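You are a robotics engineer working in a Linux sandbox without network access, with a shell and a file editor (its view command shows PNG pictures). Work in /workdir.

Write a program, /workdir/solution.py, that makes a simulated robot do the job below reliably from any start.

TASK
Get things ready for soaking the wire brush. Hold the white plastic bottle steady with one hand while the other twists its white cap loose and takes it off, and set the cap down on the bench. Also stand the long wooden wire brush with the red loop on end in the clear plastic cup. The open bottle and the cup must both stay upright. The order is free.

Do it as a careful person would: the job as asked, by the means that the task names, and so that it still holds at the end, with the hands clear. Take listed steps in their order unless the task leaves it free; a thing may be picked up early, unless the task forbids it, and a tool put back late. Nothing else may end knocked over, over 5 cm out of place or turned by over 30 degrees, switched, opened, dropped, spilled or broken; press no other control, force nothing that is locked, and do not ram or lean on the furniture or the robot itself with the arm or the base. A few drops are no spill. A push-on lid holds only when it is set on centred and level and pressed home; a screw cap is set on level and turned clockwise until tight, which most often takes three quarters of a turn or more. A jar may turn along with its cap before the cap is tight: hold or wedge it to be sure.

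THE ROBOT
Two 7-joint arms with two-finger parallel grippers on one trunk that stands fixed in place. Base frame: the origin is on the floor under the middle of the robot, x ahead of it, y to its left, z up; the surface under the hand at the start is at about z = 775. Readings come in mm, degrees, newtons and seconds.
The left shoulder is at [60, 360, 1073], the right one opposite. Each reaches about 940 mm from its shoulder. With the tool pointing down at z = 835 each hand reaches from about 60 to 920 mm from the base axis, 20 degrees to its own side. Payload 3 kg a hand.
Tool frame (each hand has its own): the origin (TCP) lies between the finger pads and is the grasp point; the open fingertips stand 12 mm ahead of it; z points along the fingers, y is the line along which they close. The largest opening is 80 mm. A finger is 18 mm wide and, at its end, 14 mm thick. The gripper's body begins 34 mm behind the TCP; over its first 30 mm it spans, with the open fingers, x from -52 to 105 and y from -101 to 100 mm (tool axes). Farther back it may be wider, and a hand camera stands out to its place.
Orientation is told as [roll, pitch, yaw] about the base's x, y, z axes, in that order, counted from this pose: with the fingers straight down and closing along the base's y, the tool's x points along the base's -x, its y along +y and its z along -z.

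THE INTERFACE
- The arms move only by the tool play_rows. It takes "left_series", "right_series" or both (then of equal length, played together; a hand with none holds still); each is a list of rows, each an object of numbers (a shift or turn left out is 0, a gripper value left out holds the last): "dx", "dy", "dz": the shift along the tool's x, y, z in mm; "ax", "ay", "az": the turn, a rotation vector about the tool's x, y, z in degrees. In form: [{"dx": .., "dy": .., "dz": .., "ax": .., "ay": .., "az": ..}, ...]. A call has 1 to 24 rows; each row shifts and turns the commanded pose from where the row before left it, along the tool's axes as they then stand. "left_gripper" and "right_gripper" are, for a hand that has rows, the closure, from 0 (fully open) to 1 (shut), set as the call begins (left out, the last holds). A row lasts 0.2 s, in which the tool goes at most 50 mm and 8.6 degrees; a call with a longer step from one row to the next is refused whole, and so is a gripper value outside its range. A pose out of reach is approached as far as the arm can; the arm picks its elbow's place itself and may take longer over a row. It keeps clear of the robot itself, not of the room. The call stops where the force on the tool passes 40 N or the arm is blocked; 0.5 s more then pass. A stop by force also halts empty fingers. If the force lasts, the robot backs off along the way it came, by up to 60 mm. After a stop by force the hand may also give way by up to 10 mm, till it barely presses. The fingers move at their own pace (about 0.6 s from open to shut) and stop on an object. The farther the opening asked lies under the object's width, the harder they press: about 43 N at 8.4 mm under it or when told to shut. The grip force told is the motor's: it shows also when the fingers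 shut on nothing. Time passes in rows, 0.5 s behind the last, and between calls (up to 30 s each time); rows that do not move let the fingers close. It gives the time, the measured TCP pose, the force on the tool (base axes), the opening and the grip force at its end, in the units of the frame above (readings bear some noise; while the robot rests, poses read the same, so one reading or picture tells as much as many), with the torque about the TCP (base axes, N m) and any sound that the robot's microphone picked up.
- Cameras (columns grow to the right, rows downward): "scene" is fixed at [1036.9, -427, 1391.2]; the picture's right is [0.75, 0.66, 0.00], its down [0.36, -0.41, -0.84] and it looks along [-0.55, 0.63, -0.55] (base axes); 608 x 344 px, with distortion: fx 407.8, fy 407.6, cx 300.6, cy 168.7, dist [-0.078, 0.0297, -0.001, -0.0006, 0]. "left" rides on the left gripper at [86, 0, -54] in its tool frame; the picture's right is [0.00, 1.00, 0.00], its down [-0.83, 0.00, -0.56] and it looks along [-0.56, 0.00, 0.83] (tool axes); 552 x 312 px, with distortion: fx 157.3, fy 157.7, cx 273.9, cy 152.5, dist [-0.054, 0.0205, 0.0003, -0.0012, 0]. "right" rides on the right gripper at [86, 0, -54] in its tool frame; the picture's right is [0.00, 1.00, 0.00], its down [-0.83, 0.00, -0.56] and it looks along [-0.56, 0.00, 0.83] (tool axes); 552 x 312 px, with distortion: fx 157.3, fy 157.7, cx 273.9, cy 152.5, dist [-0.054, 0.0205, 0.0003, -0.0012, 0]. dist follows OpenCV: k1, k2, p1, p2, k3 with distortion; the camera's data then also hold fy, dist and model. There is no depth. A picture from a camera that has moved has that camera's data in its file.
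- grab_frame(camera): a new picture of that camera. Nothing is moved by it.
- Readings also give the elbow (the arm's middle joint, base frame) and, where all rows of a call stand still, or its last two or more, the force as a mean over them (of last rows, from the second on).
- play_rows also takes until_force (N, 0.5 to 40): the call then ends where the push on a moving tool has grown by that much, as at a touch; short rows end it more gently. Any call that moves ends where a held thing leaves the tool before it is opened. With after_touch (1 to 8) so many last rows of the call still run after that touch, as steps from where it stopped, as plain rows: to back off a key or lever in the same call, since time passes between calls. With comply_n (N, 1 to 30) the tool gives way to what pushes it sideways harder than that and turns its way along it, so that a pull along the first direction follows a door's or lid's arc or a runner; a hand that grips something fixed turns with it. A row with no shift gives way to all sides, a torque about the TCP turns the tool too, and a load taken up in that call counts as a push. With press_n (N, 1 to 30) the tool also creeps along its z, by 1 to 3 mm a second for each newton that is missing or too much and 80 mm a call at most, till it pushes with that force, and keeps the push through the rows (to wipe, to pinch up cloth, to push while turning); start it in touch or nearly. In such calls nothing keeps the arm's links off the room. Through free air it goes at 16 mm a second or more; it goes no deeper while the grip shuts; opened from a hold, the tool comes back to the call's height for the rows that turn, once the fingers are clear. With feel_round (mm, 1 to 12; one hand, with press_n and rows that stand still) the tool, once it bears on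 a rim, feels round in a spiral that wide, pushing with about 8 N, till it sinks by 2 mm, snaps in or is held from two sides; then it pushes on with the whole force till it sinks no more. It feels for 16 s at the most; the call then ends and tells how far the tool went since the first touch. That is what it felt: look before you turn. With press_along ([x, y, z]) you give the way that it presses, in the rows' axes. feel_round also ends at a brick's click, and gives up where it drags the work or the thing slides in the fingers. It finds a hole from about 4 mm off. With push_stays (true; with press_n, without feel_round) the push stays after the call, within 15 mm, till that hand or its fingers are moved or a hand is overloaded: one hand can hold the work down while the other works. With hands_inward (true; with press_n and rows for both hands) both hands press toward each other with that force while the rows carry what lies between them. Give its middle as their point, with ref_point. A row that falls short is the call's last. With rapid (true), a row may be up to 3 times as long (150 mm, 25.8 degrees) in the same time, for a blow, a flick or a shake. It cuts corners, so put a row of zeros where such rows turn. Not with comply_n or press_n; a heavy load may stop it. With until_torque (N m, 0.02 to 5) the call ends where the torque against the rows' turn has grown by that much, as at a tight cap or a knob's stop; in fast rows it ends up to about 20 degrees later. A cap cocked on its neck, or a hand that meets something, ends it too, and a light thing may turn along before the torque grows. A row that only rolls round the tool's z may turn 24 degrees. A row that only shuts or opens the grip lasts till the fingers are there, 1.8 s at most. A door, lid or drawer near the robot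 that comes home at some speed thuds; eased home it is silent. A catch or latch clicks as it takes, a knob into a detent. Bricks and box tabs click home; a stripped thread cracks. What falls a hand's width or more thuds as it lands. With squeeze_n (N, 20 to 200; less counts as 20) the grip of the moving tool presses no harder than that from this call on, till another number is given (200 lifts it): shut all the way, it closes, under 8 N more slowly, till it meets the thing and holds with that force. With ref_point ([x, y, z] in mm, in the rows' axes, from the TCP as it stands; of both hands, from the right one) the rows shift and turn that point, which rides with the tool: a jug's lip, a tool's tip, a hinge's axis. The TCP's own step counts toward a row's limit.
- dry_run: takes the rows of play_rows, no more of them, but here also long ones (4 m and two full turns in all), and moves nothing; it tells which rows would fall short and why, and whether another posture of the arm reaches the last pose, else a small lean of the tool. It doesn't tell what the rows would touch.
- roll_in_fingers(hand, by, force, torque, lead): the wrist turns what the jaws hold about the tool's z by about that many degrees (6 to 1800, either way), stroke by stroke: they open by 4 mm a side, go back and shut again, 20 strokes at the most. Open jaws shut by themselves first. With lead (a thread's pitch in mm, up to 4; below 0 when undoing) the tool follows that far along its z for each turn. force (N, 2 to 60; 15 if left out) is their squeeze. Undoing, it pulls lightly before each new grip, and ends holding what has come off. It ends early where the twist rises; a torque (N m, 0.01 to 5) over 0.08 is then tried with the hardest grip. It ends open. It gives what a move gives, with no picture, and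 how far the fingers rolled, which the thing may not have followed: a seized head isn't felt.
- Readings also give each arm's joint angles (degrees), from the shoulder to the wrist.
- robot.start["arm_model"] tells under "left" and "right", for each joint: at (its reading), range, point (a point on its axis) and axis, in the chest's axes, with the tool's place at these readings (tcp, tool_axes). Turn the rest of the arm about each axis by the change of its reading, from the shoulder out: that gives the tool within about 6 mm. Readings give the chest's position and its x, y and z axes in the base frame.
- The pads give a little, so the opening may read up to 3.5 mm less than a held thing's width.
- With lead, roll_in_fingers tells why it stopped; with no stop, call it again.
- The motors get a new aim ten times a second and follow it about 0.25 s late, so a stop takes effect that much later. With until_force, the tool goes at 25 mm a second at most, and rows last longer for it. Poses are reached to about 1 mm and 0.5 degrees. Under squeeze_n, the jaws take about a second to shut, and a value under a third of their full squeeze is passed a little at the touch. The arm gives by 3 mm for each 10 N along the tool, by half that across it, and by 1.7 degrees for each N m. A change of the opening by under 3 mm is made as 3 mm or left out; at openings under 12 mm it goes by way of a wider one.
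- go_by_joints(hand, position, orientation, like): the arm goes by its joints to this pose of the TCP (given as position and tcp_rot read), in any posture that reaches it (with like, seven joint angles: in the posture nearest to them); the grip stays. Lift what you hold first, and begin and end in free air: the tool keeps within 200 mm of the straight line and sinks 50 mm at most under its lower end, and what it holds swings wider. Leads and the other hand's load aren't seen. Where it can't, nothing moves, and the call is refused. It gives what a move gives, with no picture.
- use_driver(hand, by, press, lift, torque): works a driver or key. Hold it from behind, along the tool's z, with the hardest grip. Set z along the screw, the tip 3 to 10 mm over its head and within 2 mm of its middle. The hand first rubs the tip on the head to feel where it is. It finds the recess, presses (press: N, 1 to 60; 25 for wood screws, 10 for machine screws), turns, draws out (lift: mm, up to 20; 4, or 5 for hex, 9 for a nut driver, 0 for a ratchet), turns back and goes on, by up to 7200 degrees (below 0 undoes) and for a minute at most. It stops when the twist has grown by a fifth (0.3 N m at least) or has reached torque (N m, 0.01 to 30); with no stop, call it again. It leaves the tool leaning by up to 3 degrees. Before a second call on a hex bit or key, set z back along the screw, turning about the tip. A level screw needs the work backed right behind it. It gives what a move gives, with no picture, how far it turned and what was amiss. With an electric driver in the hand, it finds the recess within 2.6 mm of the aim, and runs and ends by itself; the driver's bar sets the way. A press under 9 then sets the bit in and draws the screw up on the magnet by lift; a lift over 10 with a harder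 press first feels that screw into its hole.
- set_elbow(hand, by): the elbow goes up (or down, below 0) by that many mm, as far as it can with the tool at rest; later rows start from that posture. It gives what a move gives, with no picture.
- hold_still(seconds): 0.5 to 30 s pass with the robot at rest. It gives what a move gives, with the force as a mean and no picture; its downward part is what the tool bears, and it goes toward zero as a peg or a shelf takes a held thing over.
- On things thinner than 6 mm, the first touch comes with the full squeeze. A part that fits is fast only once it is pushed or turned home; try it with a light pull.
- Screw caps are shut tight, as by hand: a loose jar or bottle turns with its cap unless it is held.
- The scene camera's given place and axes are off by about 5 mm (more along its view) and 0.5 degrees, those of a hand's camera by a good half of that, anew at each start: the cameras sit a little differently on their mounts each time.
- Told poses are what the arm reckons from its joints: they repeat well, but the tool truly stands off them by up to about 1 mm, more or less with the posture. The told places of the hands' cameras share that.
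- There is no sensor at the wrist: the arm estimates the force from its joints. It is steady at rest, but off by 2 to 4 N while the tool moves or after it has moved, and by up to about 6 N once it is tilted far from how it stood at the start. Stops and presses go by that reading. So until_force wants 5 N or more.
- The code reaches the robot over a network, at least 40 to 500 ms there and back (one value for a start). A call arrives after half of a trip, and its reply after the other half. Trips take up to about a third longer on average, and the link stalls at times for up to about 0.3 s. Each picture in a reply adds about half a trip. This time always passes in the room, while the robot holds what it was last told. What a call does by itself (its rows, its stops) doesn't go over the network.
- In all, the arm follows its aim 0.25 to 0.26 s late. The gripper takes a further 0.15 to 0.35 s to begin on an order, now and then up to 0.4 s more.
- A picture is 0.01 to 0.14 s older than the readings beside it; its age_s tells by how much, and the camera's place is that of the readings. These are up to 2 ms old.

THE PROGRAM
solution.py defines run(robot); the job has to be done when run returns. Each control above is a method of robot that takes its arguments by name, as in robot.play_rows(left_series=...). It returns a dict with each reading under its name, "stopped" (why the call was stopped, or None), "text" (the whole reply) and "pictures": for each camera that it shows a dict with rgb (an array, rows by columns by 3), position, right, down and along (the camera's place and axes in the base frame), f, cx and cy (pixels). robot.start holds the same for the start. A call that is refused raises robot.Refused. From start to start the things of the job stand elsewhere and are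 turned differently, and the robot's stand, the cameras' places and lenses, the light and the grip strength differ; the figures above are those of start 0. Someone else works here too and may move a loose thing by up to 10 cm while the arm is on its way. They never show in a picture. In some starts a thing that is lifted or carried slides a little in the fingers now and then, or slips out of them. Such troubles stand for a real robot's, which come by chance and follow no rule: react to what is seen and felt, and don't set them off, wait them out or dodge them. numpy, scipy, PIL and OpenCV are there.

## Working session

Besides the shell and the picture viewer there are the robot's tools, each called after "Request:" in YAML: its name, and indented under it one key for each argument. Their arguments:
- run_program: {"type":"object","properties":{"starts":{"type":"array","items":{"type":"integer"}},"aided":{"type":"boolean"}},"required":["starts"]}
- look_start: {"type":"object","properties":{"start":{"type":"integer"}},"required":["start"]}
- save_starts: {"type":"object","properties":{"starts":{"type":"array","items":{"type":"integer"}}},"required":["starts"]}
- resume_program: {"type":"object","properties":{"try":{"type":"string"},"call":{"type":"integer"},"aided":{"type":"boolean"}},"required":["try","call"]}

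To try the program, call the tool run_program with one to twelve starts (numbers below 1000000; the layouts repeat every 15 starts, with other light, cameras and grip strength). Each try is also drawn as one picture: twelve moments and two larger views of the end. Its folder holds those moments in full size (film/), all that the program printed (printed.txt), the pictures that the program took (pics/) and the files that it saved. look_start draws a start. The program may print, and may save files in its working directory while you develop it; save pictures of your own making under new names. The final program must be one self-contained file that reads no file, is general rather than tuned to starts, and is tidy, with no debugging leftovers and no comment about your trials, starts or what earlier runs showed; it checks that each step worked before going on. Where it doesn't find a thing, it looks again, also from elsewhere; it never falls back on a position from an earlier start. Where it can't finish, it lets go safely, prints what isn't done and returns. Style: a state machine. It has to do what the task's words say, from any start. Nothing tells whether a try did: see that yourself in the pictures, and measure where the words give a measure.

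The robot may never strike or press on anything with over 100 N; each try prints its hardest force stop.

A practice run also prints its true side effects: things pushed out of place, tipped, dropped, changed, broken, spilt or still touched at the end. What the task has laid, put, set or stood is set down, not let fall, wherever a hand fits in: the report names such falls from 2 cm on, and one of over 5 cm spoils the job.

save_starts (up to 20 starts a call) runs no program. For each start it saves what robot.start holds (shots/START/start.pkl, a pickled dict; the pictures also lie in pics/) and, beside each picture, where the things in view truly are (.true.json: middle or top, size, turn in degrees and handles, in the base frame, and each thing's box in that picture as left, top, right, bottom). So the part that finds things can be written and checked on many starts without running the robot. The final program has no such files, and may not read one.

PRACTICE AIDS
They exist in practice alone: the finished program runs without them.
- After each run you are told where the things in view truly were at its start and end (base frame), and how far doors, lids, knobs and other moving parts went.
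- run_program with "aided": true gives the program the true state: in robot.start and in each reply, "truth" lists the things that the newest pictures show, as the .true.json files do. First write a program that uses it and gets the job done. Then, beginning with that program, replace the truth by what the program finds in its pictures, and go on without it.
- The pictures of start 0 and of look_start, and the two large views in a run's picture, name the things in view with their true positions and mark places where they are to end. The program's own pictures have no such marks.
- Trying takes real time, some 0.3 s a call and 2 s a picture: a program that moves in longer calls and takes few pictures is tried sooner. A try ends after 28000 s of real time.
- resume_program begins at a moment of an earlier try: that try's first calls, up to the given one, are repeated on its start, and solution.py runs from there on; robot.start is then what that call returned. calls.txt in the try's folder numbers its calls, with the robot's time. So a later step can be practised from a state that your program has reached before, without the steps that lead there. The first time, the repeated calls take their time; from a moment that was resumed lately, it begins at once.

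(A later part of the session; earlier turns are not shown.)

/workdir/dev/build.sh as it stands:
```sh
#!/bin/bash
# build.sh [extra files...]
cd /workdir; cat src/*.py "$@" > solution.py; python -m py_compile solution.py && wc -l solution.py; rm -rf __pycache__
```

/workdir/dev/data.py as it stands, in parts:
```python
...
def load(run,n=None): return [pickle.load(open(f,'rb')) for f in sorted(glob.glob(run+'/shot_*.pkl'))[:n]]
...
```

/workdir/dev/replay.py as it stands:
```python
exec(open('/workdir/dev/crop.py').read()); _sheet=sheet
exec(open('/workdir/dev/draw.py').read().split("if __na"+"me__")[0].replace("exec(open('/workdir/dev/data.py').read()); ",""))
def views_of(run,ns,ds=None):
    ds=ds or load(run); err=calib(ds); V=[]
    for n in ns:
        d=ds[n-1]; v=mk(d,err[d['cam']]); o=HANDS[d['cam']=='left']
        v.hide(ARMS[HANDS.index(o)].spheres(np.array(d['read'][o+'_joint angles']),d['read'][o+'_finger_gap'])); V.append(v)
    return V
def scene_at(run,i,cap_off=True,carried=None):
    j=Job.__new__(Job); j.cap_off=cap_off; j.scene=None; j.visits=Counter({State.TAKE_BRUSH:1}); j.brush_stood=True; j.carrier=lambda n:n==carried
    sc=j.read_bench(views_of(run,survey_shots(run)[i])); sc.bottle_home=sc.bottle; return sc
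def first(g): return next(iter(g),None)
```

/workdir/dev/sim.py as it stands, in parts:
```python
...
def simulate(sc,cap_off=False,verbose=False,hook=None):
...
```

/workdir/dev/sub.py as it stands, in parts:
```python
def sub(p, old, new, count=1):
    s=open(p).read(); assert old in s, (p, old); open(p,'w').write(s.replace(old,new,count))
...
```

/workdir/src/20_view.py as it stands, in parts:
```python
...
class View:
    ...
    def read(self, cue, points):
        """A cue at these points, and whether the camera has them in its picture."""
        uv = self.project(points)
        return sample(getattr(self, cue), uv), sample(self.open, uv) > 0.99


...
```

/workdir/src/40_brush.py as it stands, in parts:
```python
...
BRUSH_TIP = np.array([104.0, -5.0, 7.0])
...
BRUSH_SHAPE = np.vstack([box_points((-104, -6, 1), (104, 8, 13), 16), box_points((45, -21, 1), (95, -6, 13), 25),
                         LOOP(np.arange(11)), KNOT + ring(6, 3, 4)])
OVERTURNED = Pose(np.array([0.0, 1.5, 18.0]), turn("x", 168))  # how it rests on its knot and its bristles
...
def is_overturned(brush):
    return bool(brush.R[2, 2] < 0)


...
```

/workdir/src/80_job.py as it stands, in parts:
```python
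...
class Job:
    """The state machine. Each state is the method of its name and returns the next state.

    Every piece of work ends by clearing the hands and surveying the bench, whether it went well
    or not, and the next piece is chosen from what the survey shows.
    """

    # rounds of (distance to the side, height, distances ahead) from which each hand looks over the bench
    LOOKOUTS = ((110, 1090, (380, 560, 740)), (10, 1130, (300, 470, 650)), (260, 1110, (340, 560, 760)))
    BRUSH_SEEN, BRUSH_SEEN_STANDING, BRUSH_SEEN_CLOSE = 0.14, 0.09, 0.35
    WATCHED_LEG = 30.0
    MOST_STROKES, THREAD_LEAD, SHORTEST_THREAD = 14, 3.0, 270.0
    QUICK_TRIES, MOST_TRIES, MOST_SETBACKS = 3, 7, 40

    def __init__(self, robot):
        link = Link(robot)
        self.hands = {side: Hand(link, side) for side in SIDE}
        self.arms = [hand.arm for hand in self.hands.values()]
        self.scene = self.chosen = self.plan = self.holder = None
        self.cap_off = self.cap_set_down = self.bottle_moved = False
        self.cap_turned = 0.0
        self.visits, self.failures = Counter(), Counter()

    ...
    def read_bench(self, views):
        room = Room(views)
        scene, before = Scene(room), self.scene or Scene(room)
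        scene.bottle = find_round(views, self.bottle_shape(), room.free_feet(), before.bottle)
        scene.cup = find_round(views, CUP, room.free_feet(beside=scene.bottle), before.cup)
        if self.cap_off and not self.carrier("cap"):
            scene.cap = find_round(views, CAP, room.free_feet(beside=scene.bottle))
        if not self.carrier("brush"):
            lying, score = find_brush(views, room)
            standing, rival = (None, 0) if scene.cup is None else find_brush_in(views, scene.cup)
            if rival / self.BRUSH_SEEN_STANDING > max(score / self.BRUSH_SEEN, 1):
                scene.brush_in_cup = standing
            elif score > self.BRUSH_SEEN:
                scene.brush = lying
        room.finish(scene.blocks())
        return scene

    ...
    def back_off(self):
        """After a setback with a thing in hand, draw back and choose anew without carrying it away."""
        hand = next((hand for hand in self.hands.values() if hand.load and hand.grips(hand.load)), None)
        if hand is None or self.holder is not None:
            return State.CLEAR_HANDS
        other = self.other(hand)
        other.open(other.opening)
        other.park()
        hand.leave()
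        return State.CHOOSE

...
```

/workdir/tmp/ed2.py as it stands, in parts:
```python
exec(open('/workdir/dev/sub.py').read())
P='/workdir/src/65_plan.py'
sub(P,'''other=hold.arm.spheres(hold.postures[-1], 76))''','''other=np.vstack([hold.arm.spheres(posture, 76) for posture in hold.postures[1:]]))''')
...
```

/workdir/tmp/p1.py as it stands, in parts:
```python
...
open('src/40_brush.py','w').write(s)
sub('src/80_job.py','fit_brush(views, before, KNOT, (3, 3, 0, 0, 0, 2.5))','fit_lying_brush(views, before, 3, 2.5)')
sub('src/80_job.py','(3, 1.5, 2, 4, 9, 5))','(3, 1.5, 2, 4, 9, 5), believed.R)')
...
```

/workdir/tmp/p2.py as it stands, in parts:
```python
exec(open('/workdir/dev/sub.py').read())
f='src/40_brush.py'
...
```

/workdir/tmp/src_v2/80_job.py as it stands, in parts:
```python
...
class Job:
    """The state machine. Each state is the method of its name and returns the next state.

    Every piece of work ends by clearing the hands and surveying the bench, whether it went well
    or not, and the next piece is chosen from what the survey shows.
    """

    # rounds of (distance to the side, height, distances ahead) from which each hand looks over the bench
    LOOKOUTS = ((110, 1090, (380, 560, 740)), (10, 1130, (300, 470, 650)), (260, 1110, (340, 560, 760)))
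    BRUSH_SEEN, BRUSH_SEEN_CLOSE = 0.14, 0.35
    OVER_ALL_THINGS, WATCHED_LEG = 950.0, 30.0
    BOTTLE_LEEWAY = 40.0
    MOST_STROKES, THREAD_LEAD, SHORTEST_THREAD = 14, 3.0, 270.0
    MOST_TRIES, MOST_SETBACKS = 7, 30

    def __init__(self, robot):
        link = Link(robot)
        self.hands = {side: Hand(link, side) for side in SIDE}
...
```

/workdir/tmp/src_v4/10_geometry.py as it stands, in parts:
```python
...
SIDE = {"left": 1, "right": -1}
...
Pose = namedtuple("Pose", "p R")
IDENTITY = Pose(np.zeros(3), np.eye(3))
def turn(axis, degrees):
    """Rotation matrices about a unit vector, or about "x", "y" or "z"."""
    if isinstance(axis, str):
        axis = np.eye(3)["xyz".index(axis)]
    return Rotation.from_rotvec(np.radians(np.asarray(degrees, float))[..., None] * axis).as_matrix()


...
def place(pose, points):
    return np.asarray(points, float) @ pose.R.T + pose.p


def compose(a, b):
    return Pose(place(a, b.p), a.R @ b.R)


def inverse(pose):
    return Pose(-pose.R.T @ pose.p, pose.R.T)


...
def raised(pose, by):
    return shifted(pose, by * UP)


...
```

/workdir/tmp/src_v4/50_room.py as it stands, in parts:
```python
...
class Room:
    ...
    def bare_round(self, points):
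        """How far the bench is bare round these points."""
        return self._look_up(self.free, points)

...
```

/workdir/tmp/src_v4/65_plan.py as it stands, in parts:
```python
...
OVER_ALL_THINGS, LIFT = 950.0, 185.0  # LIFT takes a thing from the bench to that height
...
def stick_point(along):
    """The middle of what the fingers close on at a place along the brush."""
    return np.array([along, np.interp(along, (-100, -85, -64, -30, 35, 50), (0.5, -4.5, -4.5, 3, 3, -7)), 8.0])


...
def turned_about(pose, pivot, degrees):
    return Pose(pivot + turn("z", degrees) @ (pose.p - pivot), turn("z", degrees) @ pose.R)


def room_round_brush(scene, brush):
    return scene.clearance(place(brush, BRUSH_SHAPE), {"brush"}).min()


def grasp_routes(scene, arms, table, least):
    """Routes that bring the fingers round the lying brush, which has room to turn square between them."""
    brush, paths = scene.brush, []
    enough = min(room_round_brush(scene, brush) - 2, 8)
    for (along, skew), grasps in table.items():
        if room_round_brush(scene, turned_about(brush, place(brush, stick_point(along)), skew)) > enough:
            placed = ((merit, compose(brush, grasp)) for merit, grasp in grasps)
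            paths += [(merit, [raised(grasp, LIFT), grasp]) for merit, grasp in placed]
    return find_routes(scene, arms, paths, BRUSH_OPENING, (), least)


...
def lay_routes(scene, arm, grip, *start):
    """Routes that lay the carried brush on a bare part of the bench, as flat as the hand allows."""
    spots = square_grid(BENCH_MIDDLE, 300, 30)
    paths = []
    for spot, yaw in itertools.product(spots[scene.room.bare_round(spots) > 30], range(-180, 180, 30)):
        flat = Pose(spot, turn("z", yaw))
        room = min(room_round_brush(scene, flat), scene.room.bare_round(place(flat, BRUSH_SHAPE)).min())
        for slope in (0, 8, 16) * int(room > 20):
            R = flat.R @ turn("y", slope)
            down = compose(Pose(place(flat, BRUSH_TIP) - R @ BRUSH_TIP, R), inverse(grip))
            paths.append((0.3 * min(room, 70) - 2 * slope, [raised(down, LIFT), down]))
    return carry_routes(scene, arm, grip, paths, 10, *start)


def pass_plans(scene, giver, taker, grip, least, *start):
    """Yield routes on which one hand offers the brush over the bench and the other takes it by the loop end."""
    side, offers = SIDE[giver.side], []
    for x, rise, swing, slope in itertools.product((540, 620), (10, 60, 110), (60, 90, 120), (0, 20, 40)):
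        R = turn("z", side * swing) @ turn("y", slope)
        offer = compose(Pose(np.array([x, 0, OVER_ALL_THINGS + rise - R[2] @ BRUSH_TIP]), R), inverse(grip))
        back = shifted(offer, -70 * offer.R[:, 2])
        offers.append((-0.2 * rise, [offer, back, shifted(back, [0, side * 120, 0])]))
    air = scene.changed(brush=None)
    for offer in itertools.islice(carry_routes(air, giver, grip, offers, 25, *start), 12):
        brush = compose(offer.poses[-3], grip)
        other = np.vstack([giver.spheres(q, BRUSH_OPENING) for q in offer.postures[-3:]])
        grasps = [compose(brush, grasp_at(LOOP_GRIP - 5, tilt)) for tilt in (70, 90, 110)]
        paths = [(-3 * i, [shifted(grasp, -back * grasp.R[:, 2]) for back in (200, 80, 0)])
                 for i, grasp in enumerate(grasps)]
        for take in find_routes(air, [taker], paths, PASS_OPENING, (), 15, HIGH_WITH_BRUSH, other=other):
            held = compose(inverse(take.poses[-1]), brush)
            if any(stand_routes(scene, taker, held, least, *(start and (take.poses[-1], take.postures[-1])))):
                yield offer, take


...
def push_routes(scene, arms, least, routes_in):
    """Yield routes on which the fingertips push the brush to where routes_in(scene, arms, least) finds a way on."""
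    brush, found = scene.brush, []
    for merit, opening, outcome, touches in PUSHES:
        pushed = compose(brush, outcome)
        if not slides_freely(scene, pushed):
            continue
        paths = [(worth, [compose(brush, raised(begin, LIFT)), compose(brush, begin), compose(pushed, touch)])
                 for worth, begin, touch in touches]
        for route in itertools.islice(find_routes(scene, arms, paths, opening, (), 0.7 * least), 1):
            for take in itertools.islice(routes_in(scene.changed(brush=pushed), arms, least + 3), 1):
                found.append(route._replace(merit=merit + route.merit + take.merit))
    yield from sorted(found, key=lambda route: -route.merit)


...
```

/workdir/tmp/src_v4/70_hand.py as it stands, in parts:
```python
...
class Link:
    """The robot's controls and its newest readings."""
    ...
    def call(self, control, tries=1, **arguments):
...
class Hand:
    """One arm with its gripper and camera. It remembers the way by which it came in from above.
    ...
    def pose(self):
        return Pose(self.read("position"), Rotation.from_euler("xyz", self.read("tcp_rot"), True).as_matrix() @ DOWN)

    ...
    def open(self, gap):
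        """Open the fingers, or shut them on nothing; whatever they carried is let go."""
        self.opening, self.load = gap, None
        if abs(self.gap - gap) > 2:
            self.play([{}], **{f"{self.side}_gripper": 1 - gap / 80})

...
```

```bash
cd /workdir && cat > tmp/p3.py <<'E'
exec(open('/workdir/dev/sub.py').read())
f='src/65_plan.py'
sub(f,'''def room_round_brush(scene, brush):
''','''def at_brush(brush, pose):
    """Place a pose that is given in the frame of a brush lying face up; for an overturned one it is mirrored."""
    if not is_overturned(brush):
        return compose(brush, pose)
    mirror = np.array([1, -1, 1])
    return compose(compose(brush, inverse(OVERTURNED)), Pose(mirror * pose.p, np.outer(mirror, mirror) * pose.R))


def slid(brush, slide):
    """The lying brush after a slide that is given in the same way."""
    return compose(at_brush(brush, slide), OVERTURNED if is_overturned(brush) else IDENTITY)


def lie_in(grip):
    """How a held brush comes to lie when the fingers point down."""
    return OVERTURNED if grip.R[2, 2] > 0.5 else IDENTITY


def room_round_brush(scene, brush):
''')
sub(f,'turned_about(brush, place(brush, stick_point(along)), skew)) > enough','slid(brush, turned_about(IDENTITY, stick_point(along), skew))) > enough')
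sub(f,'placed = ((merit, compose(brush, grasp)) for','placed = ((merit, at_brush(brush, grasp)) for')
sub(f,'''        room = min(room_round_brush(scene, flat), scene.room.bare_round(place(flat, BRUSH_SHAPE)).min())
''','''        laid = compose(flat, lie_in(grip))
        room = min(room_round_brush(scene, laid), scene.room.bare_round(place(laid, BRUSH_SHAPE)).min())
''')
sub(f,'''            R = flat.R @ turn("y", slope)
            down = compose(Pose(place(flat, BRUSH_TIP) - R @ BRUSH_TIP, R), inverse(grip))
''','''            R = turn(flat.R[:, 1], slope) @ laid.R
            down = compose(Pose(place(laid, BRUSH_TIP) - R @ BRUSH_TIP, R), inverse(grip))
''')
sub(f,'''R = turn("z", side * swing) @ turn("y", slope)
''','''R = turn("z", side * swing) @ turn("y", slope) @ lie_in(grip).R
''')
sub(f,'''        pushed = compose(brush, outcome)
''','''        pushed = slid(brush, outcome)
''')
sub(f,'''        paths = [(worth, [compose(brush, raised(begin, LIFT)), compose(brush, begin), compose(pushed, touch)])
''','''        paths = [(worth, [at_brush(brush, raised(begin, LIFT)), at_brush(brush, begin), at_brush(pushed, touch)])
''')
f='src/80_job.py'
sub(f,'BRUSH_SEEN, BRUSH_SEEN_STANDING, BRUSH_SEEN_CLOSE = 0.14, 0.09, 0.35','BRUSH_SEEN, BRUSH_SEEN_CLOSE = 0.14, 0.35')
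sub(f,'if rival / self.BRUSH_SEEN_STANDING > max(score / self.BRUSH_SEEN, 1):','if rival > max(score, self.BRUSH_SEEN):')
sub(f,'''        link = Link(robot)
        self.hands = {side: Hand(link, side) for side in SIDE}''','''        self.link = Link(robot)
        self.hands = {side: Hand(self.link, side) for side in SIDE}''')
sub(f,'''choose anew without carrying it away."""
''','''choose anew without carrying it away."""
        self.link.call("hold_still", seconds=1.0)
''')
E
python tmp/p3.py; cat dev/mc.py | cut -c1-250; cat dev/smoke.py; cat tmp/e2.py dev/exp.py
```

```text
# mc.py part parts kind n : planner success after random moves
exec(open('/workdir/tmp/plan_all.py').read().split("if __name__")[0])
def legal(sc,what):
    if what=='brush':
        pts=place(sc.brush,BRUSH_SHAPE); return sc.clearance(pts,{'brush'}).min()>4 and sc.room._look_up(sc.room.bench.astype(float),pts).min()>.5
    f=getattr(sc,what); return sc.clearance((f+15*UP)[None],{what})[0]>46 and sc.room._look_up(sc.room.bench.astype(float),f+ring(40,0,8)).min()>.5
def moved(sc,what,rnd,kind):
    for _ in range(500):
        d=rnd.uniform(50,100)*heading(rnd.uniform(0,360))
        if kind=='drop': new=sc.changed(brush=Pose(at_height((sc.brush.p+sc.cup)/2+rnd.normal(size=3)*90,BENCH),turn('z',rnd.uniform(0,360))))
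        else: new=sc.changed(**{what: shifted(sc.brush,d) if what=='brush' else getattr(sc,what)+d})
        if legal(new,what): return new
def cases(kind,n):
    for i in range(n):
        k=i%15; yield i,k,np.random.default_rng(i)
if __name__=='__main__':
    part,parts,kind,n=int(sys.argv[1]),int(sys.argv[2]),sys.argv[3],int(sys.argv[4]); base={}
    for i,k,rnd in cases(kind,n):
        if k%parts!=part: continue
        t=time.time(); out=[]
        if kind=='drop':
            if k not in base: base[k]=bottle_plan(ideal_scene(k),[])
            sc=moved(base[k],'brush',rnd,kind)
        elif kind=='brush':
            if k not in base: base[k]=bottle_plan(ideal_scene(k),[])
            sc=moved(base[k],'brush',rnd,kind)
        else:
            sc=moved(ideal_scene(k),kind,rnd,kind); sc=sc and bottle_plan(sc,out)
        if sc is None: continue
        pickle.dump({a:b for a,b in vars(sc).items() if a!='room'}|{'brush':tuple(sc.brush)},open(f'/workdir/tmp/mc/{kind}_{i}.pkl','wb'))
        ok=brush_plan(sc,out) and sc.cap is not None
        print(i,k,'OK ' if ok else 'BAD',f'{time.time()-t:.0f}s',' '.join(o.split()[0] for o in out),flush=True)
# smoke.py run : replay a recorded try's pictures through solution.py with an ideal stand-in robot (no physics)
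import sys,pickle,glob,os,numpy as np
run=os.path.abspath(sys.argv[1]); os.makedirs('/tmp/smoke',exist_ok=True); src=open('/workdir/solution.py').read(); os.chdir('/tmp/smoke')
g={}; exec(compile(src,'solution.py','exec'),g)
ds=[pickle.load(open(f,'rb')) for f in sorted(glob.glob(run+'/shot_*.pkl'))]
class Robot:
    class Refused(Exception): pass
    start=pickle.load(open('/workdir/shots/0/start.pkl','rb')); n=0
    def grab_frame(s,camera):
        d=ds[s.n]; s.n+=1; return dict(d['read'],pictures={camera:d['pic']})
    def _next(s,**k): return dict(ds[min(s.n,len(ds)-1)]['read'],stopped=None,text='every row is in reach')
    play_rows=go_by_joints=dry_run=_next
g['Hand'].is_at=lambda *a,**k:True; g['Hand'].grips=lambda *a:True
job=g['Job'](Robot()); st=g['State'].PREPARE
for _ in range(4): print(st); st=getattr(job,st.name.lower())() if True else 0
print(st)
DBG = {}
def ideal(k):
    g = dict(globals()); exec(open('/workdir/dev/layouts.py').read().replace("g=globals()", "g=Room.finish.__globals__").replace("HANDS", "SIDE"), g); return g['ideal_scene'](k)
def run(robot):
    job = setup(robot, 1); hand = job.hands['right']; N = 'brass brush'; sc = ideal(1).changed(brush=None, cap=None)
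    hand.mount_error = np.array([0, -.5, 1.6]); _state[0] = 'drop'
    hand.load = 'brush'; hand.grip = inverse(grasp_at(LOOP_GRIP - 5, 70))
    fits = [fit_brush([hand.look()], compose(hand.pose, inverse(grasp_at(LOOP_GRIP - 5, t))), np.array([-73., 0, 8]), (3, 1.5, 2, 4, 9, 5)) for t in (70, 90, 110)]
    hand.grip = compose(inverse(hand.pose), max(fits, key=lambda f: f[1])[0])
    paths = []
    for d, slope, x, y in itertools.product(range(0, 360, 15), SLOPES, (680, 720), (-20, 20)):
        R = turn('z', d) @ turn('y', slope) @ turn('x', ROLL)
        b = Pose(np.array([x, y, 795.0]) + 85 * heading(d) - R @ STICK_END, R); g = compose(b, inverse(hand.grip))
        paths.append((-0.5 * slope, [raised(g, 150), g, shifted(g, -50 * g.R[:, 2]), raised(shifted(g, -50 * g.R[:, 2]), 100)]))
    for r in itertools.islice(find_routes(sc, [hand.arm], paths, 60, (), 5, 1180, limit=600), 6):
        try: hand.enter(r); break
        except Setback as e: print(e)
    hand.move(r.poses[2]); print(compose(hand.pose, hand.grip).R)
    hand.open(70); hand.move(r.poses[3]); hand.move(r.poses[4]); hand.park(); _state[0] = 'survey'
    for side, h in job.hands.items():
        h.open(80)
        for x in (380, 560, 740): h.move(h.arm.gate(Pose(np.array([x, SIDE[side] * 110, 1090.]), DOWN), 1090)); h.look()
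        h.park()
    t = TRUTH[N]; print(t); c = np.array(t['centre']); _state[0] = 'close'
    if t['tilt'] > 5:
        for yaw, z in ((0, 930), (90, 900), (180 - 1, 900)):
            try: hand.swing_to(Pose(at_height(c, 1100), pointing_down(yaw)), hand.REST_POSTURE); hand.move(Pose(at_height(c, z), pointing_down(yaw)), gently=True); hand.look()
            except Setback as e: print(e)

# ---- experiment helpers
def setup(robot, k):
    if 'arm_model' not in robot.start:
        s = pickle.load(open(f'/workdir/shots/{k}/start.pkl', 'rb'))
        for key in ('arm_model', 'chest position', 'chest axes'): robot.start.setdefault(key, s[key])
    return Job(robot)
def rel(hand, name, note=''):
    hand.look(); t = TRUTH.get(name)
    print(f"{note:14s} tcp {hand.pose.p} gap {hand.gap} F {hand.read('grasp_force')}", t and (t['centre'], (np.array(t['centre']) - hand.pose.p) @ hand.pose.R, t.get('tilt'), t.get('yaw')))
DBG = {}
def ideal(k):
    import types
    g = dict(globals()); exec(open('/workdir/dev/layouts.py').read().replace("g=globals()", "g=Room.finish.__globals__").replace("HANDS", "SIDE"), g); return g['ideal_scene'](k)
def true_brush(hand):
    v = hand.look(); t = TRUTH['brass brush']
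    guess = Pose(at_height(t['centre'], BENCH), turn('z', t['yaw'] + 90))
    return fit_brush([v], guess, KNOT, (2, 2, 0, 0, 0, 1.5))[0]
```

```bash
cd /workdir && cat > dev/resume.py <<'E'

def run(robot):
    s = pickle.load(open('/workdir/shots/0/start.pkl', 'rb'))
    for key in ('arm_model', 'chest position', 'chest axes'): robot.start.setdefault(key, s[key])
    job = Job(robot); job.cap_off = job.cap_set_down = True; job.run()
E
sed -i 's/    play_rows=go_by_joints=dry_run=_next/    play_rows=go_by_joints=dry_run=hold_still=_next/' dev/smoke.py
cat > tmp/c7.py <<'E'
exec(open('/workdir/dev/sim.py').read().split("\nif __name__=='__ma"+"in__':")[0])
exec(open('/workdir/dev/replay.py').read())
for run in ('runs/038_start121','runs/038_start129'):
    sc=scene_at(run,-1); print(simulate(sc,True,True)[:2])
sc=scene_at('runs/038_start125',-1); sc.bottle_home=np.array([410.5,-99.2,775]); print(simulate(sc,True,True)[:2])
E
OMP_NUM_THREADS=1 python tmp/c7.py; dev/build.sh dev/hook.py dev/resume.py;  OMP_NUM_THREADS=1 python dev/smoke.py runs/037_start116; tail -n 2 runs/038_start121/calls.txt runs/038_start129/calls.txt | cut -c1-200
```

```text
drag_brush left p=[720.  14. 975.] yaw=175 tilt=18 m=52 q=[  61.   40.  -40.   91.   24.   42. -169.]
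take_brush left p=[755.  17. 790.] yaw=-5 tilt=18 m=40 q=[ 38.  57. -14.  81.   7.  27.  22.]
stand_brush left p=[558.  40. 980.] yaw=24 tilt=58 m=47 q=[ 26.  40.  -9.  79.  41. 108.  36.]
(True, ['drag[11]', 'take@-69', 'stand'])
take_brush left p=[790.  32. 790.] yaw=-54 tilt=12 m=23 q=[ 22.  63.   2.  63.   6.  43. -36.]
pass_brush right p=[ 507.  -52. 1073.] yaw=68 tilt=70 m=26 q=[  10.  -11.   19.  143.  116.   39. -142.]
stand_brush right p=[ 546.  100. 1012.] yaw=72 tilt=6 m=48 q=[ 17.  24.  30. 100. -11.  54. -22.]
(True, ['take@14', 'pass', 'stand'])
return_bottle left p=[ 410.  -99. 1003.] yaw=-0 tilt=0 m=47 q=[ 90.  12. -39. 117.   9.  54.  46.]
(True, ['return0'])
2019 solution.py
State.PREPARE
State.SURVEY
State.CHOOSE
State.HOLD_BOTTLE
hold_bottle State.UNSCREW
==> runs/038_start121/calls.txt <==
281 502.2 s grab_frame
282 505.3 s go_by_joints

==> runs/038_start129/calls.txt <==
384 643.1 s grab_frame
385 646.0 s go_by_joints
```

Request:
resume_program:
  try: "038_start121"
  call: 282
  aided: true

```text
start 121: the program ran to its end; ended at 802 s after 160 calls; force stops 0; side effects: none; picture: runs/039_start121/film.png
truly, at the start (base frame, mm): isopropyl bottle middle [376.0, -45.0, 854.0], turned -63.0 degrees; brass brush middle [845.0, 7.0, 786.0], turned -79.0 degrees; rinse cup middle [538.0, 32.0, 830.0], turned 26.0 degrees; filament dryer lid middle [520.0, -240.0, 888.0], turned to -0.0 degrees (shut 0.0, open 100.0); red filament spool middle [623.0, 326.0, 808.0], turned -12.0 degrees; isopropyl bottle cap middle [376.0, -45.0, 928.0], turned -63.0 degrees; filament dryer heat dial middle [673.0, -275.0, 824.0], turned to 0.0 degrees (shut 0.0, open 120.0); filament dryer start button middle [668.0, -142.0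, 819.0], slid to -0.0 (shut 0.0, open 4.0); filament dryer middle [535.0, -240.0, 808.0], turned 90.0 degrees; flush cutters handle middle [726.0, 152.0, 780.0], turned to -0.0 degrees (shut 0.0, open 19.0); filament dryer power switch middle [680.0, -334.0, 822.0], turned to -0.0 degrees (shut 0.0, open 44.0); grey filament spool middle [422.0, 314.0, 808.0], turned -10.0 degrees; flush cutters middle [739.0, 205.0, 780.0], turned 57.0 degrees; flush cutters handle middle [755.0, 133.0, 780.0], turned to -0.0 degrees (shut 0.0, open 19.0); flush cutters middle [768.0, 186.0, 780.0], turned 57.0 degrees; spent desiccant canister middle [740.0, -100.0, 801.0], turned 70.0 degrees
truly, at the end (base frame, mm): isopropyl bottle middle [377.0, -45.0, 854.0], turned -64.0 degrees; brass brush middle [544.0, 53.0, 879.0], turned 154.0 degrees; rinse cup middle [538.0, 32.0, 830.0], turned 26.0 degrees; empty spool middle [450.0, -534.0, 836.0], turned 10.0 degrees; silver filament spool middle [430.0, 516.0, 808.0], turned -57.0 degrees; winder take up turntable middle [450.0, -534.0, 800.0], turned to -0.0 degrees (shut 0.0, open 360.0); filament dryer lid middle [520.0, -240.0, 888.0], turned to -0.0 degrees (shut 0.0, open 100.0); spool winder crank middle [633.0, -650.0, 894.0], turned to -0.0 degrees (shut 0.0, open 360.0); grey filament spool middle [422.0, 314.0, 808.0], turned -10.0 degrees; filament dryer cord middle [340.0, -287.0, 790.0]; orange filament spool middle [633.0, 527.0, 808.0], turned -71.0 degrees; white filament spool middle [425.0, 717.0, 808.0], turned -92.0 degrees
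truly, parts that move: filament dryer lid turns from 0 (shut) to 100 (open) degrees: -0 at the start, -0 to -0 on the way, -0 at the end; filament dryer heat dial turns from 0 (shut) to 120 (open) degrees: 0 at the start, 0 to 0 on the way, 0 at the end; filament dryer start button slides from 0 (shut) to 4 (open) mm: -0 at the start, -0 to -0 on the way, -0 at the end; flush cutters handle turns from 0 (shut) to 19 (open) degrees: -0 at the start, -0 to -0 on the way, -0 at the end; filament dryer power switch turns from 0 (shut) to 44 (open) degrees: -0 at the start, -0 to -0 on the way, -0 at the end; flush cutters handle turns from 0 (shut) to 19 (open) degrees: -0 at the start, -0 to -0 on the way, -0 at the end; winder take up turntable turns from 0 (shut) to 360 (open) degrees: -0 at the start, -0 to -0 on the way, -0 at the end; spool winder crank turns from 0 (shut) to 360 (open) degrees: -0 at the start, -0 to -0 on the way, -0 at the end
drag_brush take_brush stand_brush Done.
```

Request:
resume_program:
  try: "038_start129"
  call: 385
  aided: true

```text
start 129: the program ran to its end; ended at 1384 s after 427 calls; force stops 0; side effects: none; picture: runs/040_start129/film.png
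truly, at the start (base frame, mm): isopropyl bottle middle [409.0, 81.0, 854.0], turned 43.0 degrees; brass brush middle [819.0, -82.0, 786.0], turned -87.0 degrees; rinse cup middle [536.0, 73.0, 830.0], turned 39.0 degrees; filament dryer lid middle [570.0, -290.0, 888.0], turned to -0.0 degrees (shut 0.0, open 100.0); isopropyl bottle cap middle [409.0, 81.0, 928.0], turned 43.0 degrees; filament dryer middle [585.0, -290.0, 808.0], turned 90.0 degrees; filament dryer heat dial middle [723.0, -325.0, 824.0], turned to 0.0 degrees (shut 0.0, open 120.0); grey filament spool middle [472.0, 264.0, 808.0], turned -10.0 degrees; filament dryer start button middle [718.0, -192.0, 819.0], slid to -0.0 (shut 0.0, open 4.0); filament dryer power switch middle [730.0, -384.0, 822.0], turned to -0.0 degrees (shut 0.0, open 44.0); filament dryer plug middle [390.0, -190.0, 830.0], turned -6.0 degrees; spent desiccant canister middle [790.0, -150.0, 801.0], turned 70.0 degrees; untrimmed phone stand middle [820.0, -370.0, 815.0], turned 90.0 degrees; red filament spool middle [673.0, 276.0, 808.0], turned -12.0 degrees; silver filament spool middle [480.0, 466.0, 808.0], turned -57.0 degrees; filament dryer cord middle [390.0, -337.0, 790.0]
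truly, at the end (base frame, mm): isopropyl bottle middle [410.0, 81.0, 854.0], turned 47.0 degrees; brass brush middle [547.0, 93.0, 880.0], turned 141.0 degrees; rinse cup middle [536.0, 73.0, 830.0], turned 39.0 degrees; empty spool middle [500.0, -584.0, 836.0], turned 10.0 degrees; silver filament spool middle [480.0, 466.0, 808.0], turned -57.0 degrees; filament dryer lid middle [570.0, -290.0, 888.0], turned to -0.0 degrees (shut 0.0, open 100.0); winder take up turntable middle [500.0, -584.0, 800.0], turned to -0.0 degrees (shut 0.0, open 360.0); filament dryer cord middle [390.0, -337.0, 790.0]; white filament spool middle [475.0, 667.0, 808.0], turned -92.0 degrees; grey filament spool middle [472.0, 264.0, 808.0], turned -10.0 degrees
truly, parts that move: filament dryer lid turns from 0 (shut) to 100 (open) degrees: -0 at the start, -0 to -0 on the way, -0 at the end; filament dryer heat dial turns from 0 (shut) to 120 (open) degrees: 0 at the start, 0 to 0 on the way, 0 at the end; filament dryer start button slides from 0 (shut) to 4 (open) mm: -0 at the start, -0 to -0 on the way, -0 at the end; filament dryer power switch turns from 0 (shut) to 44 (open) degrees: -0 at the start, -0 to -0 on the way, -0 at the end; winder take up turntable turns from 0 (shut) to 360 (open) degrees: -0 at the start, -0 to -0 on the way, -0 at the end; flush cutters handle turns from 0 (shut) to 19 (open) degrees: -0 at the start, -0 to -0 on the way, -0 at the end; flush cutters handle turns from 0 (shut) to 19 (open) degrees: -0 at the start, -0 to -0 on the way, -0 at the end; flush cutters handle turns from 0 (shut) to 19 (open) degrees: -0 at the start, -0 to -0 on the way, -0 at the end
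take_brush TAKE_BRUSH: the fingers met something above the bench
back_off take_brush TAKE_BRUSH: the fingers met something above the bench
back_off take_brush TAKE_BRUSH: the fingers met something above the bench
back_off take_brush TAKE_BRUSH: the fingers met something above the bench
take_brush TAKE_BRUSH: the fingers met something above the bench
take_brush TAKE_BRUSH: the fingers met something above the bench
take_brush pass_brush stand_brush CLEAR_HANDS: the right hand fell short
back_off Done.
```

```bash
cd /workdir && grep -v "play_rows\|round \|shot\|cpu\|go_by" runs/039_start121/log.txt | awk '/== survey/{s=1} /== choose/{s=0} !(s&&/fit_brush/)' | cut -c1-200; echo; grep -v "round \|shot\|cpu\|go_by" runs/040_start129/log.txt | awk '/== survey/{s=1} /== choose/{s=0} !(s&&/fit_brush|play_rows/)' | grep -B3 -A0 "!!\|route\|fit_brush\| q " | grep -v "^--" | cut -c1-190 | head -150
```

```text
== prepare
mount [array([-0.6,  0.4,  2.7]), array([-0.5,  1.9, -2.1])]
== survey
scene [378.  -45.8 775. ] [538.2  31.5 775. ] [362.8  60.  775. ] (array([853.1,   8.5, 793. ]), -5) None
truth [377.0, -45.0, 854.0] [538.0, 32.0, 830.0] [362.0, 60.0, 783.0] [852.0, 7.0, 782.0]
== choose
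== drag_brush
   route left merit 27 [] [array([ 710.1,   17. , 1100. ]), array([785.1,  17. , 978.2]), array([785.1,  17. , 793.2]), array([695.1,  17. , 793.2]), array([695.1,  17. , 978.2])] yaw 175 q [  47.2   
    fit_brush [852.1   8.7 793. ] score 0.78 centre [851.9   6.4 782.2] truth [852.0, 7.0, 782.0] turn [-0.  -0.2  0.9] tipshift [-1.1 -1.4  0. ]
    fit_brush [852.3   9.4 793. ] score 0.84 centre [852.1   7.2 782.2] truth [852.0, 7.0, 782.0] turn [ 0.  -0.1  0.3] tipshift [0.1 0.1 0. ]
    fit_brush [852.2   8.5 793. ] score 0.85 centre [852.    6.3 782.2] truth [852.0, 7.0, 782.0] turn [ 0.  -0.2  0.9] tipshift [-0.2 -2.5  0. ]
   q [  33.2   65.6  -14.7   59.2   23.1   49.9 -171.6] brush None
== clear_hands
== survey
scene [378.  -45.5 775. ] [538.2  31.5 775. ] [363.   60.2 775. ] (array([765. ,  11.9, 793. ]), -4) None
truth [377.0, -45.0, 854.0] [538.0, 32.0, 830.0] [362.0, 60.0, 783.0] [764.0, 10.0, 782.0]
== choose
== take_brush
   route left merit 45 [] [array([ 697. ,   19.9, 1100. ]), array([697. ,  19.9, 975. ]), array([697. ,  19.9, 790. ])] yaw 176 q [  28.4   47.8   -0.1   94.   -12.9   26.  -144.9]
    fit_brush [764.2  12.5 793. ] score 0.84 centre [764.   10.2 782.2] truth [764.0, 10.0, 782.0] turn [ 0.  -0.2  1.1] tipshift [-1.  -1.4  0. ]
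    fit_brush [763.6  13.7 793. ] score 0.85 centre [763.4  11.4 782.2] truth [764.0, 10.0, 782.0] turn [ 0.   0.1 -0.4] tipshift [-0.5  1.9  0. ]
    fit_brush [763.5  13.5 793. ] score 0.86 centre [763.3  11.2 782.2] truth [764.0, 10.0, 782.0] turn [-0.  -0.   0.2] tipshift [-0.1 -0.6  0. ]
   q [  26.2   47.4    2.    94.8  -15.7   25.6 -144. ] brush with its loop (array([-68.6,  -3.9,   2.5]), 'flip', 0)
    fit_brush [767.1  13.7 979.9] score 0.85 centre [767.2  11.8 969. ] truth [767.0, 10.0, 966.0] turn [ 2.   1.5 -1.8] tipshift [1.8 7.  5.1]
== choose
== stand_brush
   route left merit 46 [array([ 635.9,   34.4, 1054.5]), array([ 604.5,   49. , 1115.6]), array([ 558. ,   63.7, 1118.1])] [array([ 558. ,   63.7, 1118.1]), array([ 558. ,   63.7, 1118.1]), array([ 55
    fit_brush [ 558.8   49.5 1008.6] score 0.78 centre [ 555.    39.5 1011.4] truth [551.0, 39.0, 1012.0] turn [ 1.3 -0.7  4.6] tipshift [11.6 -5.6  0.2]
== clear_hands
== survey
scene [378.  -45.5 775. ] [537.5  31.  775. ] [363.   60.2 775. ] None [551.5  60.8 871.9]
truth [377.0, -45.0, 854.0] [538.0, 32.0, 830.0] [362.0, 60.0, 783.0] [544.0, 53.0, 879.0]
== choose
== finish

truth [410.0, 81.0, 854.0] [536.0, 73.0, 830.0] [440.0, -59.0, 783.0] [784.0, 46.0, 782.0]
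== choose
== take_brush
   route left merit 31 [] [array([ 715. ,   31.9, 1100. ]), array([790. ,  31.9, 974.3]), array([790. ,  31.9, 789.3])] yaw -54 q [ 22.8  65.9   1.3  57.5   3.8  49.8 -33.2]
   697s play_rows left [789.9  32.7 946. ] F=[-1.4  1.9  0.9] gap=42.1  G 
   700s play_rows left [790.5  31.7 917.3] F=[-1.1 -1.2 -0.6] gap=42.1  G 
   702s play_rows left [790.1  32.1 890.4] F=[-2.  -0.1  1.3] gap=42.1  G 
    fit_brush [783.6  47.8 793. ] score 0.82 centre [781.7  46.5 782.2] truth [784.0, 46.0, 782.0] turn [-0.  -0.3  1.2] tipshift [-3.6  0.5  0. ]
   705s play_rows left [789.   33.1 865. ] F=[-0.7  1.2  1.1] gap=42.1  G 
   708s play_rows left [788.3  33.2 839.3] F=[-0.7  0.7  0.4] gap=42.1  G 
   710s play_rows left [788.2  33.1 814.3] F=[-0.9 -1.1  0.2] gap=42.1  G 
    fit_brush [785.4  47.5 793. ] score 0.82 centre [783.5  46.1 782.2] truth [784.0, 46.0, 782.0] turn [ 0.   0.1 -0.2] tipshift [ 2.2 -0.1  0. ]
   712s play_rows left [789.5  34.  808.8] F=[0.4 1.6 0.7] gap=42.1  G 
   716s play_rows left [790.2  34.1 795.9] F=[-1.5  0.1 -0.7] gap=42.1  G stopped in row 13 (left hand): the force on the tool changed
!! the fingers met something above the bench
truth [410.0, 81.0, 854.0] [536.0, 73.0, 830.0] [440.0, -59.0, 783.0] [784.0, 46.0, 782.0]
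== choose
== take_brush
   route left merit 30 [] [array([ 708.5,   40.6, 1100. ]), array([783.5,  40.6, 973.8]), array([783.5,  40.6, 788.8])] yaw -54 q [ 23.1  65.9   0.6  56.5   1.8  54.1 -31.8]
   787s play_rows left [783.6  40.1 945.6] F=[-1.9  1.7  0.4] gap=42.1  G 
   790s play_rows left [783.8  39.9 918. ] F=[0.3 2.2 1.7] gap=42.1  G 
   793s play_rows left [783.4  40.9 888.5] F=[0.1 0.7 1.1] gap=42.1  G 
    fit_brush [783.9  47.1 793. ] score 0.83 centre [782.   45.8 782.2] truth [784.0, 46.0, 782.0] turn [ 0.  -0.3  1.3] tipshift [-3.3 -0.   0. ]
   796s play_rows left [782.9  41.6 863.8] F=[-2.7  1.1  0.1] gap=42.1  G 
   798s play_rows left [782.4  41.5 839.2] F=[-0.1  0.1  0.3] gap=42.1  G 
   801s play_rows left [781.7  42.5 813.2] F=[-2.6  0.2  1.2] gap=42.1  G 
    fit_brush [784.7  47.9 793. ] score 0.84 centre [782.8  46.6 782.2] truth [784.0, 46.0, 782.0] turn [ 0.   0.1 -0.3] tipshift [1.2 1.1 0. ]
   803s play_rows left [782.9  42.6 809.1] F=[-0.8  1.4  1.6] gap=42.1  G 
   806s play_rows left [783.9  42.1 796.8] F=[-1.1 -0.3  1.3] gap=42.1  G stopped in row 14 (left hand): the force on the tool changed
!! the fingers met something above the bench
truth [410.0, 81.0, 854.0] [536.0, 73.0, 830.0] [440.0, -59.0, 783.0] [784.0, 46.0, 782.0]
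== choose
== take_brush
   route left merit 28 [] [array([ 723.5,   40.9, 1100. ]), array([783.5,  40.9, 974.3]), array([783.5,  40.9, 789.3])] yaw -54 q [ 22.4  63.1   1.2  62.8   4.2  47.4 -34. ]
   877s play_rows left [783.2  41.2 945.5] F=[-1.5 -0.4 -0.8] gap=42.1  G 
   879s play_rows left [783.4  41.1 918.3] F=[-0.2 -0.5  0.6] gap=42.1  G 
   882s play_rows left [783.6  40.9 889.5] F=[-0.5 -0.1 -1.2] gap=42.1  G 
    fit_brush [783.7  47.7 793. ] score 0.82 centre [781.8  46.4 782.2] truth [784.0, 46.0, 782.0] turn [ 0.  -0.3  1.3] tipshift [-3.7  0.3  0. ]
   885s play_rows left [783.6  40.8 864.5] F=[ 0.1 -1.   1.8] gap=42.1  G 
   887s play_rows left [781.8  42.4 838.9] F=[ 0.6 -0.7  1.1] gap=42.1  G 
   890s play_rows left [781.   42.2 814.5] F=[-0.4  0.8  0.9] gap=42.1  G 
    fit_brush [784.1  48.  793. ] score 0.84 centre [782.2  46.7 782.2] truth [784.0, 46.0, 782.0] turn [ 0.  -0.   0.1] tipshift [0.3 0.2 0. ]
   892s play_rows left [782.5  43.8 809.4] F=[-1.  -0.5  0.6] gap=42.1  G 
   896s play_rows left [782.6  42.1 797.5] F=[-1.6  1.5  1. ] gap=42.1  G stopped in row 14 (left hand): the force on the tool changed
!! the fingers met something above the bench
truth [410.0, 81.0, 854.0] [536.0, 73.0, 830.0] [440.0, -59.0, 783.0] [784.0, 46.0, 782.0]
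== choose
== take_brush
   route left merit 26 [] [array([ 708.4,   41. , 1100. ]), array([783.4,  41. , 973.8]), array([783.4,  41. , 788.8])] yaw -60 q [ 22.6  66.1   1.3  56.2   1.5  54.5 -37.8]
   966s play_rows left [783.7  40.9 946. ] F=[-0.9  1.9  1.6] gap=42.1  G 
   969s play_rows left [783.2  41.4 917.1] F=[-0.6 -0.4  1.3] gap=42.1  G 
   972s play_rows left [783.7  40.6 888.3] F=[-0.2  1.   0.6] gap=42.1  G 
    fit_brush [783.4  47.9 793. ] score 0.82 centre [781.6  46.6 782.2] truth [784.0, 46.0, 782.0] turn [ 0.  -0.2  1. ] tipshift [-3.3  0.7  0. ]
   975s play_rows left [783.3  41.2 864.5] F=[-0.8  1.   1. ] gap=42.1  G 
   977s play_rows left [781.9  42.4 838.3] F=[-0.7  0.9  1. ] gap=42.1  G 
   980s play_rows left [781.2  42.9 813.9] F=[-3.1  0.7  2. ] gap=42.1  G 
    fit_brush [782.7  47.8 793. ] score 0.84 centre [780.8  46.5 782.2] truth [784.0, 46.0, 782.0] turn [ 0. -0.  0.] tipshift [-0.7 -0.1  0. ]
   982s play_rows left [781.1  42.7 809.1] F=[-2.1  0.2  0.6] gap=42.1  G 
   985s play_rows left [781.4  42.2 797. ] F=[-0.1 -0.3  1. ] gap=42.1  G stopped in row 13 (left hand): the force on the tool changed
!! the fingers met something above the bench
truth [410.0, 81.0, 854.0] [536.0, 73.0, 830.0] [440.0, -59.0, 783.0] [784.0, 46.0, 782.0]
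== choose
== take_brush
   route left merit 26 [] [array([ 738.7,   40.8, 1100. ]), array([783.7,  40.8, 974.8]), array([783.7,  40.8, 789.8])] yaw -54 q [ 21.6  61.1   1.9  67.6   7.   41.3 -36.6]
   1057s play_rows left [783.1  40.8 946.8] F=[-1.7  0.8  1.1] gap=42.1  G 
   1060s play_rows left [783.2  40.8 917.4] F=[-0.5 -2.2  1.2] gap=42.1  G 
   1062s play_rows left [784.1  41.3 889.5] F=[-1.  -0.3  0.4] gap=42.1  G 
    fit_brush [784.   47.6 793. ] score 0.82 centre [782.2  46.3 782.2] truth [784.0, 46.0, 782.0] turn [ 0.  -0.3  1.2] tipshift [-3.4  0.4  0. ]
   1065s play_rows left [783.6  41.1 865.4] F=[ 0.3 -1.1  1.1] gap=42.1  G 
   1068s play_rows left [782.6  41.9 839.6] F=[-0.6  0.4 -0.1] gap=42.1  G 
   1070s play_rows left [782.6  43.3 814.7] F=[-0.4 -0.7  1. ] gap=42.1  G 
    fit_brush [784.3  48.  793. ] score 0.84 centre [782.4  46.7 782.2] truth [784.0, 46.0, 782.0] turn [-0.  0. -0.] tipshift [0.3 0.4 0. ]
   1072s play_rows left [781.7  42.3 809.6] F=[ 0.4 -1.7  1.2] gap=42.1  G 
   1076s play_rows left [783.2  42.8 797.8] F=[-1.   0.8  0.8] gap=42.1  G stopped in row 14 (left hand): the force on the tool changed
!! the fingers met something above the bench
truth [410.0, 81.0, 854.0] [536.0, 73.0, 830.0] [440.0, -59.0, 783.0] [784.0, 46.0, 782.0]
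== choose
== take_brush
   route left merit 25 [] [array([ 686.9,   49.9, 1100. ]), array([776.9,  49.9, 973.2]), array([776.9,  49.9, 788.2])] yaw -54 q [ 23.3  66.2   0.1  55.3  -0.1  58.5 -30.8]
   1146s play_rows left [776.7  49.3 944.9] F=[-0.5  0.6 -0.3] gap=42.1  G 
   1149s play_rows left [776.9  49.4 916.6] F=[-0.6  1.6 -0.1] gap=42.1  G 
   1152s play_rows left [776.9  50.3 887.6] F=[ 0.4  1.2 -0.7] gap=42.1  G 
    fit_brush [783.6  47.5 793. ] score 0.81 centre [781.7  46.2 782.2] truth [784.0, 46.0, 782.0] turn [ 0.  -0.2  1. ] tipshift [-3.2  0.3  0. ]
   1155s play_rows left [776.   50.5 863.4] F=[-1.9  1.9  0.4] gap=42.1  G 
   1157s play_rows left [776.3  51.5 837.7] F=[ 0.2 -0.1  1.1] gap=42.1  G 
   1160s play_rows left [775.5  51.5 813.2] F=[-1.2  1.2  0.8] gap=42.1  G 
    fit_brush [784.1  48.  793. ] score 0.83 centre [782.2  46.7 782.2] truth [784.0, 46.0, 782.0] turn [-0.   0.  -0.1] tipshift [0.6 0.6 0. ]
   1162s play_rows left [775.6  51.6 808.4] F=[ 0.5 -0.7  1. ] gap=42.1  G 
   1166s play_rows left [776.5  51.1 796.4] F=[-0.4  0.3  0.8] gap=42.1  G stopped in row 14 (left hand): the force on the tool changed
!! the fingers met something above the bench
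truth [410.0, 81.0, 854.0] [536.0, 73.0, 830.0] [440.0, -59.0, 783.0] [784.0, 46.0, 782.0]
== choose
== take_brush
   route left merit 31 [] [array([ 715.1,   32. , 1100. ]), array([790.1,  32. , 974.3]), array([790.1,  32. , 789.3])] yaw -54 q [ 22.7  65.9   1.3  57.5   3.8  49.8 -33.3]
   1240s play_rows left [789.4  31.7 946.5] F=[-0.1 -1.4 -0.1] gap=42.1  G 
   1243s play_rows left [789.8  31.1 917.6] F=[ 0.7 -0.8  1.5] gap=42.1  G 
   1245s play_rows left [790.4  31.7 889.1] F=[-0.3 -0.6  1. ] gap=42.1  G 
    fit_brush [784.   47.6 793. ] score 0.81 centre [782.1  46.3 782.2] truth [784.0, 46.0, 782.0] turn [ 0.  -0.2  1. ] tipshift [-3.   0.5  0. ]
   1248s play_rows left [789.6  32.3 864.1] F=[0.  0.5 1. ] gap=42.1  G 
   1251s play_rows left [789.5  32.9 839.3] F=[ 0.3 -0.5  0.2] gap=42.1  G 
   1253s play_rows left [788.3  34.2 814.3] F=[-1.8  1.1  2. ] gap=42.1  G 
    fit_brush [784.6  47.9 793. ] score 0.81 centre [782.7  46.7 782.2] truth [784.0, 46.0, 782.0] turn [ 0.  -0.1  0.4] tipshift [-0.1 -0.1  0. ]
   1255s play_rows left [788.7  33.4 809.8] F=[ 1.1 -1.3  0.4] gap=42.1  G 
   1259s play_rows left [789.   33.1 789.4] F=[1.3 1.  0.9] gap=42.1  G 
    fit_brush [784.6  49.1 793. ] score 0.82 centre [782.8  47.8 782.2] truth [784.0, 46.0, 782.0] turn [ 0. -0.  0.] tipshift [0.1 1.2 0. ]
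   q [ 21.8  65.7   2.6  57.8   2.8  49.9 -34.8] brush (array([15.7,  4.6,  4.7]), 'flip', 1)
   1272s play_rows left [789.8  31.4 973.6] F=[ 0.1 -0.6 -0.1] gap=15.4   
== choose
== pass_brush
   route left merit 43 [array([722. ,  23.9, 972.4]), array([684.3,  16.5, 981.3]), array([631.5,   9. , 994.2])] [array([631.5,   9. , 994.2]), array([631.5,   9. , 994.2]), array([ 638.4, 
   1278s play_rows left [631.2   8.8 994.4] F=[-0.2 -0.3  1.2] gap=15.4   
   1279s play_rows left [631.3   8.8 994.3] F=[-0.2 -0.3  1.2] gap=15.4   
   route right merit 25 [] [array([ 487.6, -223.8, 1180. ]), array([ 487.6, -223.8, 1088.3]), array([ 544. , -126.1, 1047.2]), array([ 581.6,  -61. , 1019.9])] yaw 64 q [  39.4    4.6  -15. 
   1280s play_rows right [ 400.3 -480.6 1181.1] F=[-1.4  0.1 -2. ] gap=55.9   
   1285s play_rows right [ 486.7 -223.7 1088.5] F=[-2.5 -0.2 -1.2] gap=55.9   
   1288s play_rows right [ 540.2 -133.8 1051.1] F=[-1.4  0.7 -1.6] gap=55.9   
    fit_brush [621.8  -0.8 998. ] score 0.79 centre [619.7  -4.9 988.1] truth [619.0, -7.0, 985.0] turn [11.2 -5.2 -0.6] tipshift [ -1.5  -3.  -12.6]
   1290s play_rows right [ 560.4  -99.3 1042.4] F=[-0.9  0.3 -0.3] gap=55.9   
    fit_brush [623.5  -0.8 994.5] score 0.82 centre [620.8  -5.2 984.8] truth [619.0, -7.0, 985.0] turn [ 1.6 -3.3  0.8] tipshift [ 1.1 -3.2 -8.7]
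   1292s play_rows right [ 561.7  -94.7 1046.3] F=[-2.2  0.8 -0.6] gap=55.9   
   1295s play_rows right [ 584.9  -57.3 1021.9] F=[ 0.   0.8 -0.5] gap=55.9  G 
   q [  38.3    4.6  -10.8  130.   111.3   30.5 -129.6] brush None
   1301s play_rows left [ 638.4   21.7 1063.3] F=[-0.5  0.2 -0.4] gap=42.4   
   1303s play_rows left [ 638.7  142.2 1062.8] F=[-0.3 -0.8  0.4] gap=42.4   
   1304s play_rows left [ 638.5  141.7 1099.7] F=[-0.7 -0.9  1.3] gap=42.4   
    fit_brush [625.   -2.2 993.9] score 0.89 centre [622.1  -6.5 984.2] truth [619.0, -7.0, 985.0] turn [1.5 0.4 0.9] tipshift [ 3.3 -1.8  1. ]
== choose
== stand_brush
   route right merit 48 [array([ 574.2,   -3.7, 1095.8]), array([ 563.6,   49.9, 1124.8]), array([ 553.1,  103.4, 1122. ])] [array([ 553.1,  103.4, 1122. ]), array([ 553.1,  103.4, 1122. ]),
   1316s play_rows left [ 294.8  233.3 1090. ] F=[ 0.9 -0.6  0.9] gap=79.9   
   1318s play_rows right [ 553.2  103.4 1122.1] F=[ 0.6 -1.8 -0.2] gap=26.2  G 
   1320s play_rows right [ 553.1  103.6 1082.8] F=[-0.3 -0.2  0.6] gap=26.2   
    fit_brush [ 552.2   92.3 1010. ] score 0.87 centre [ 546.4   83.3 1012.7] truth [545.0, 84.0, 1015.0] turn [ 1.   0.2 -0.4] tipshift [-0.8  1.2 -0. ]
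   1349s play_rows left [ 399.8  480.1 1179.4] F=[-0.6  1.2  1.2] gap=79.9   
   1351s play_rows right [ 559.9  112.4 1156.9] F=[ 0.5 -0.4 -0.6] gap=56.4   
   1352s play_rows right [ 558.5  112.7 1158.5] F=[ 0.8 -2.1  1.4] gap=56.4   
!! the right hand fell short
```

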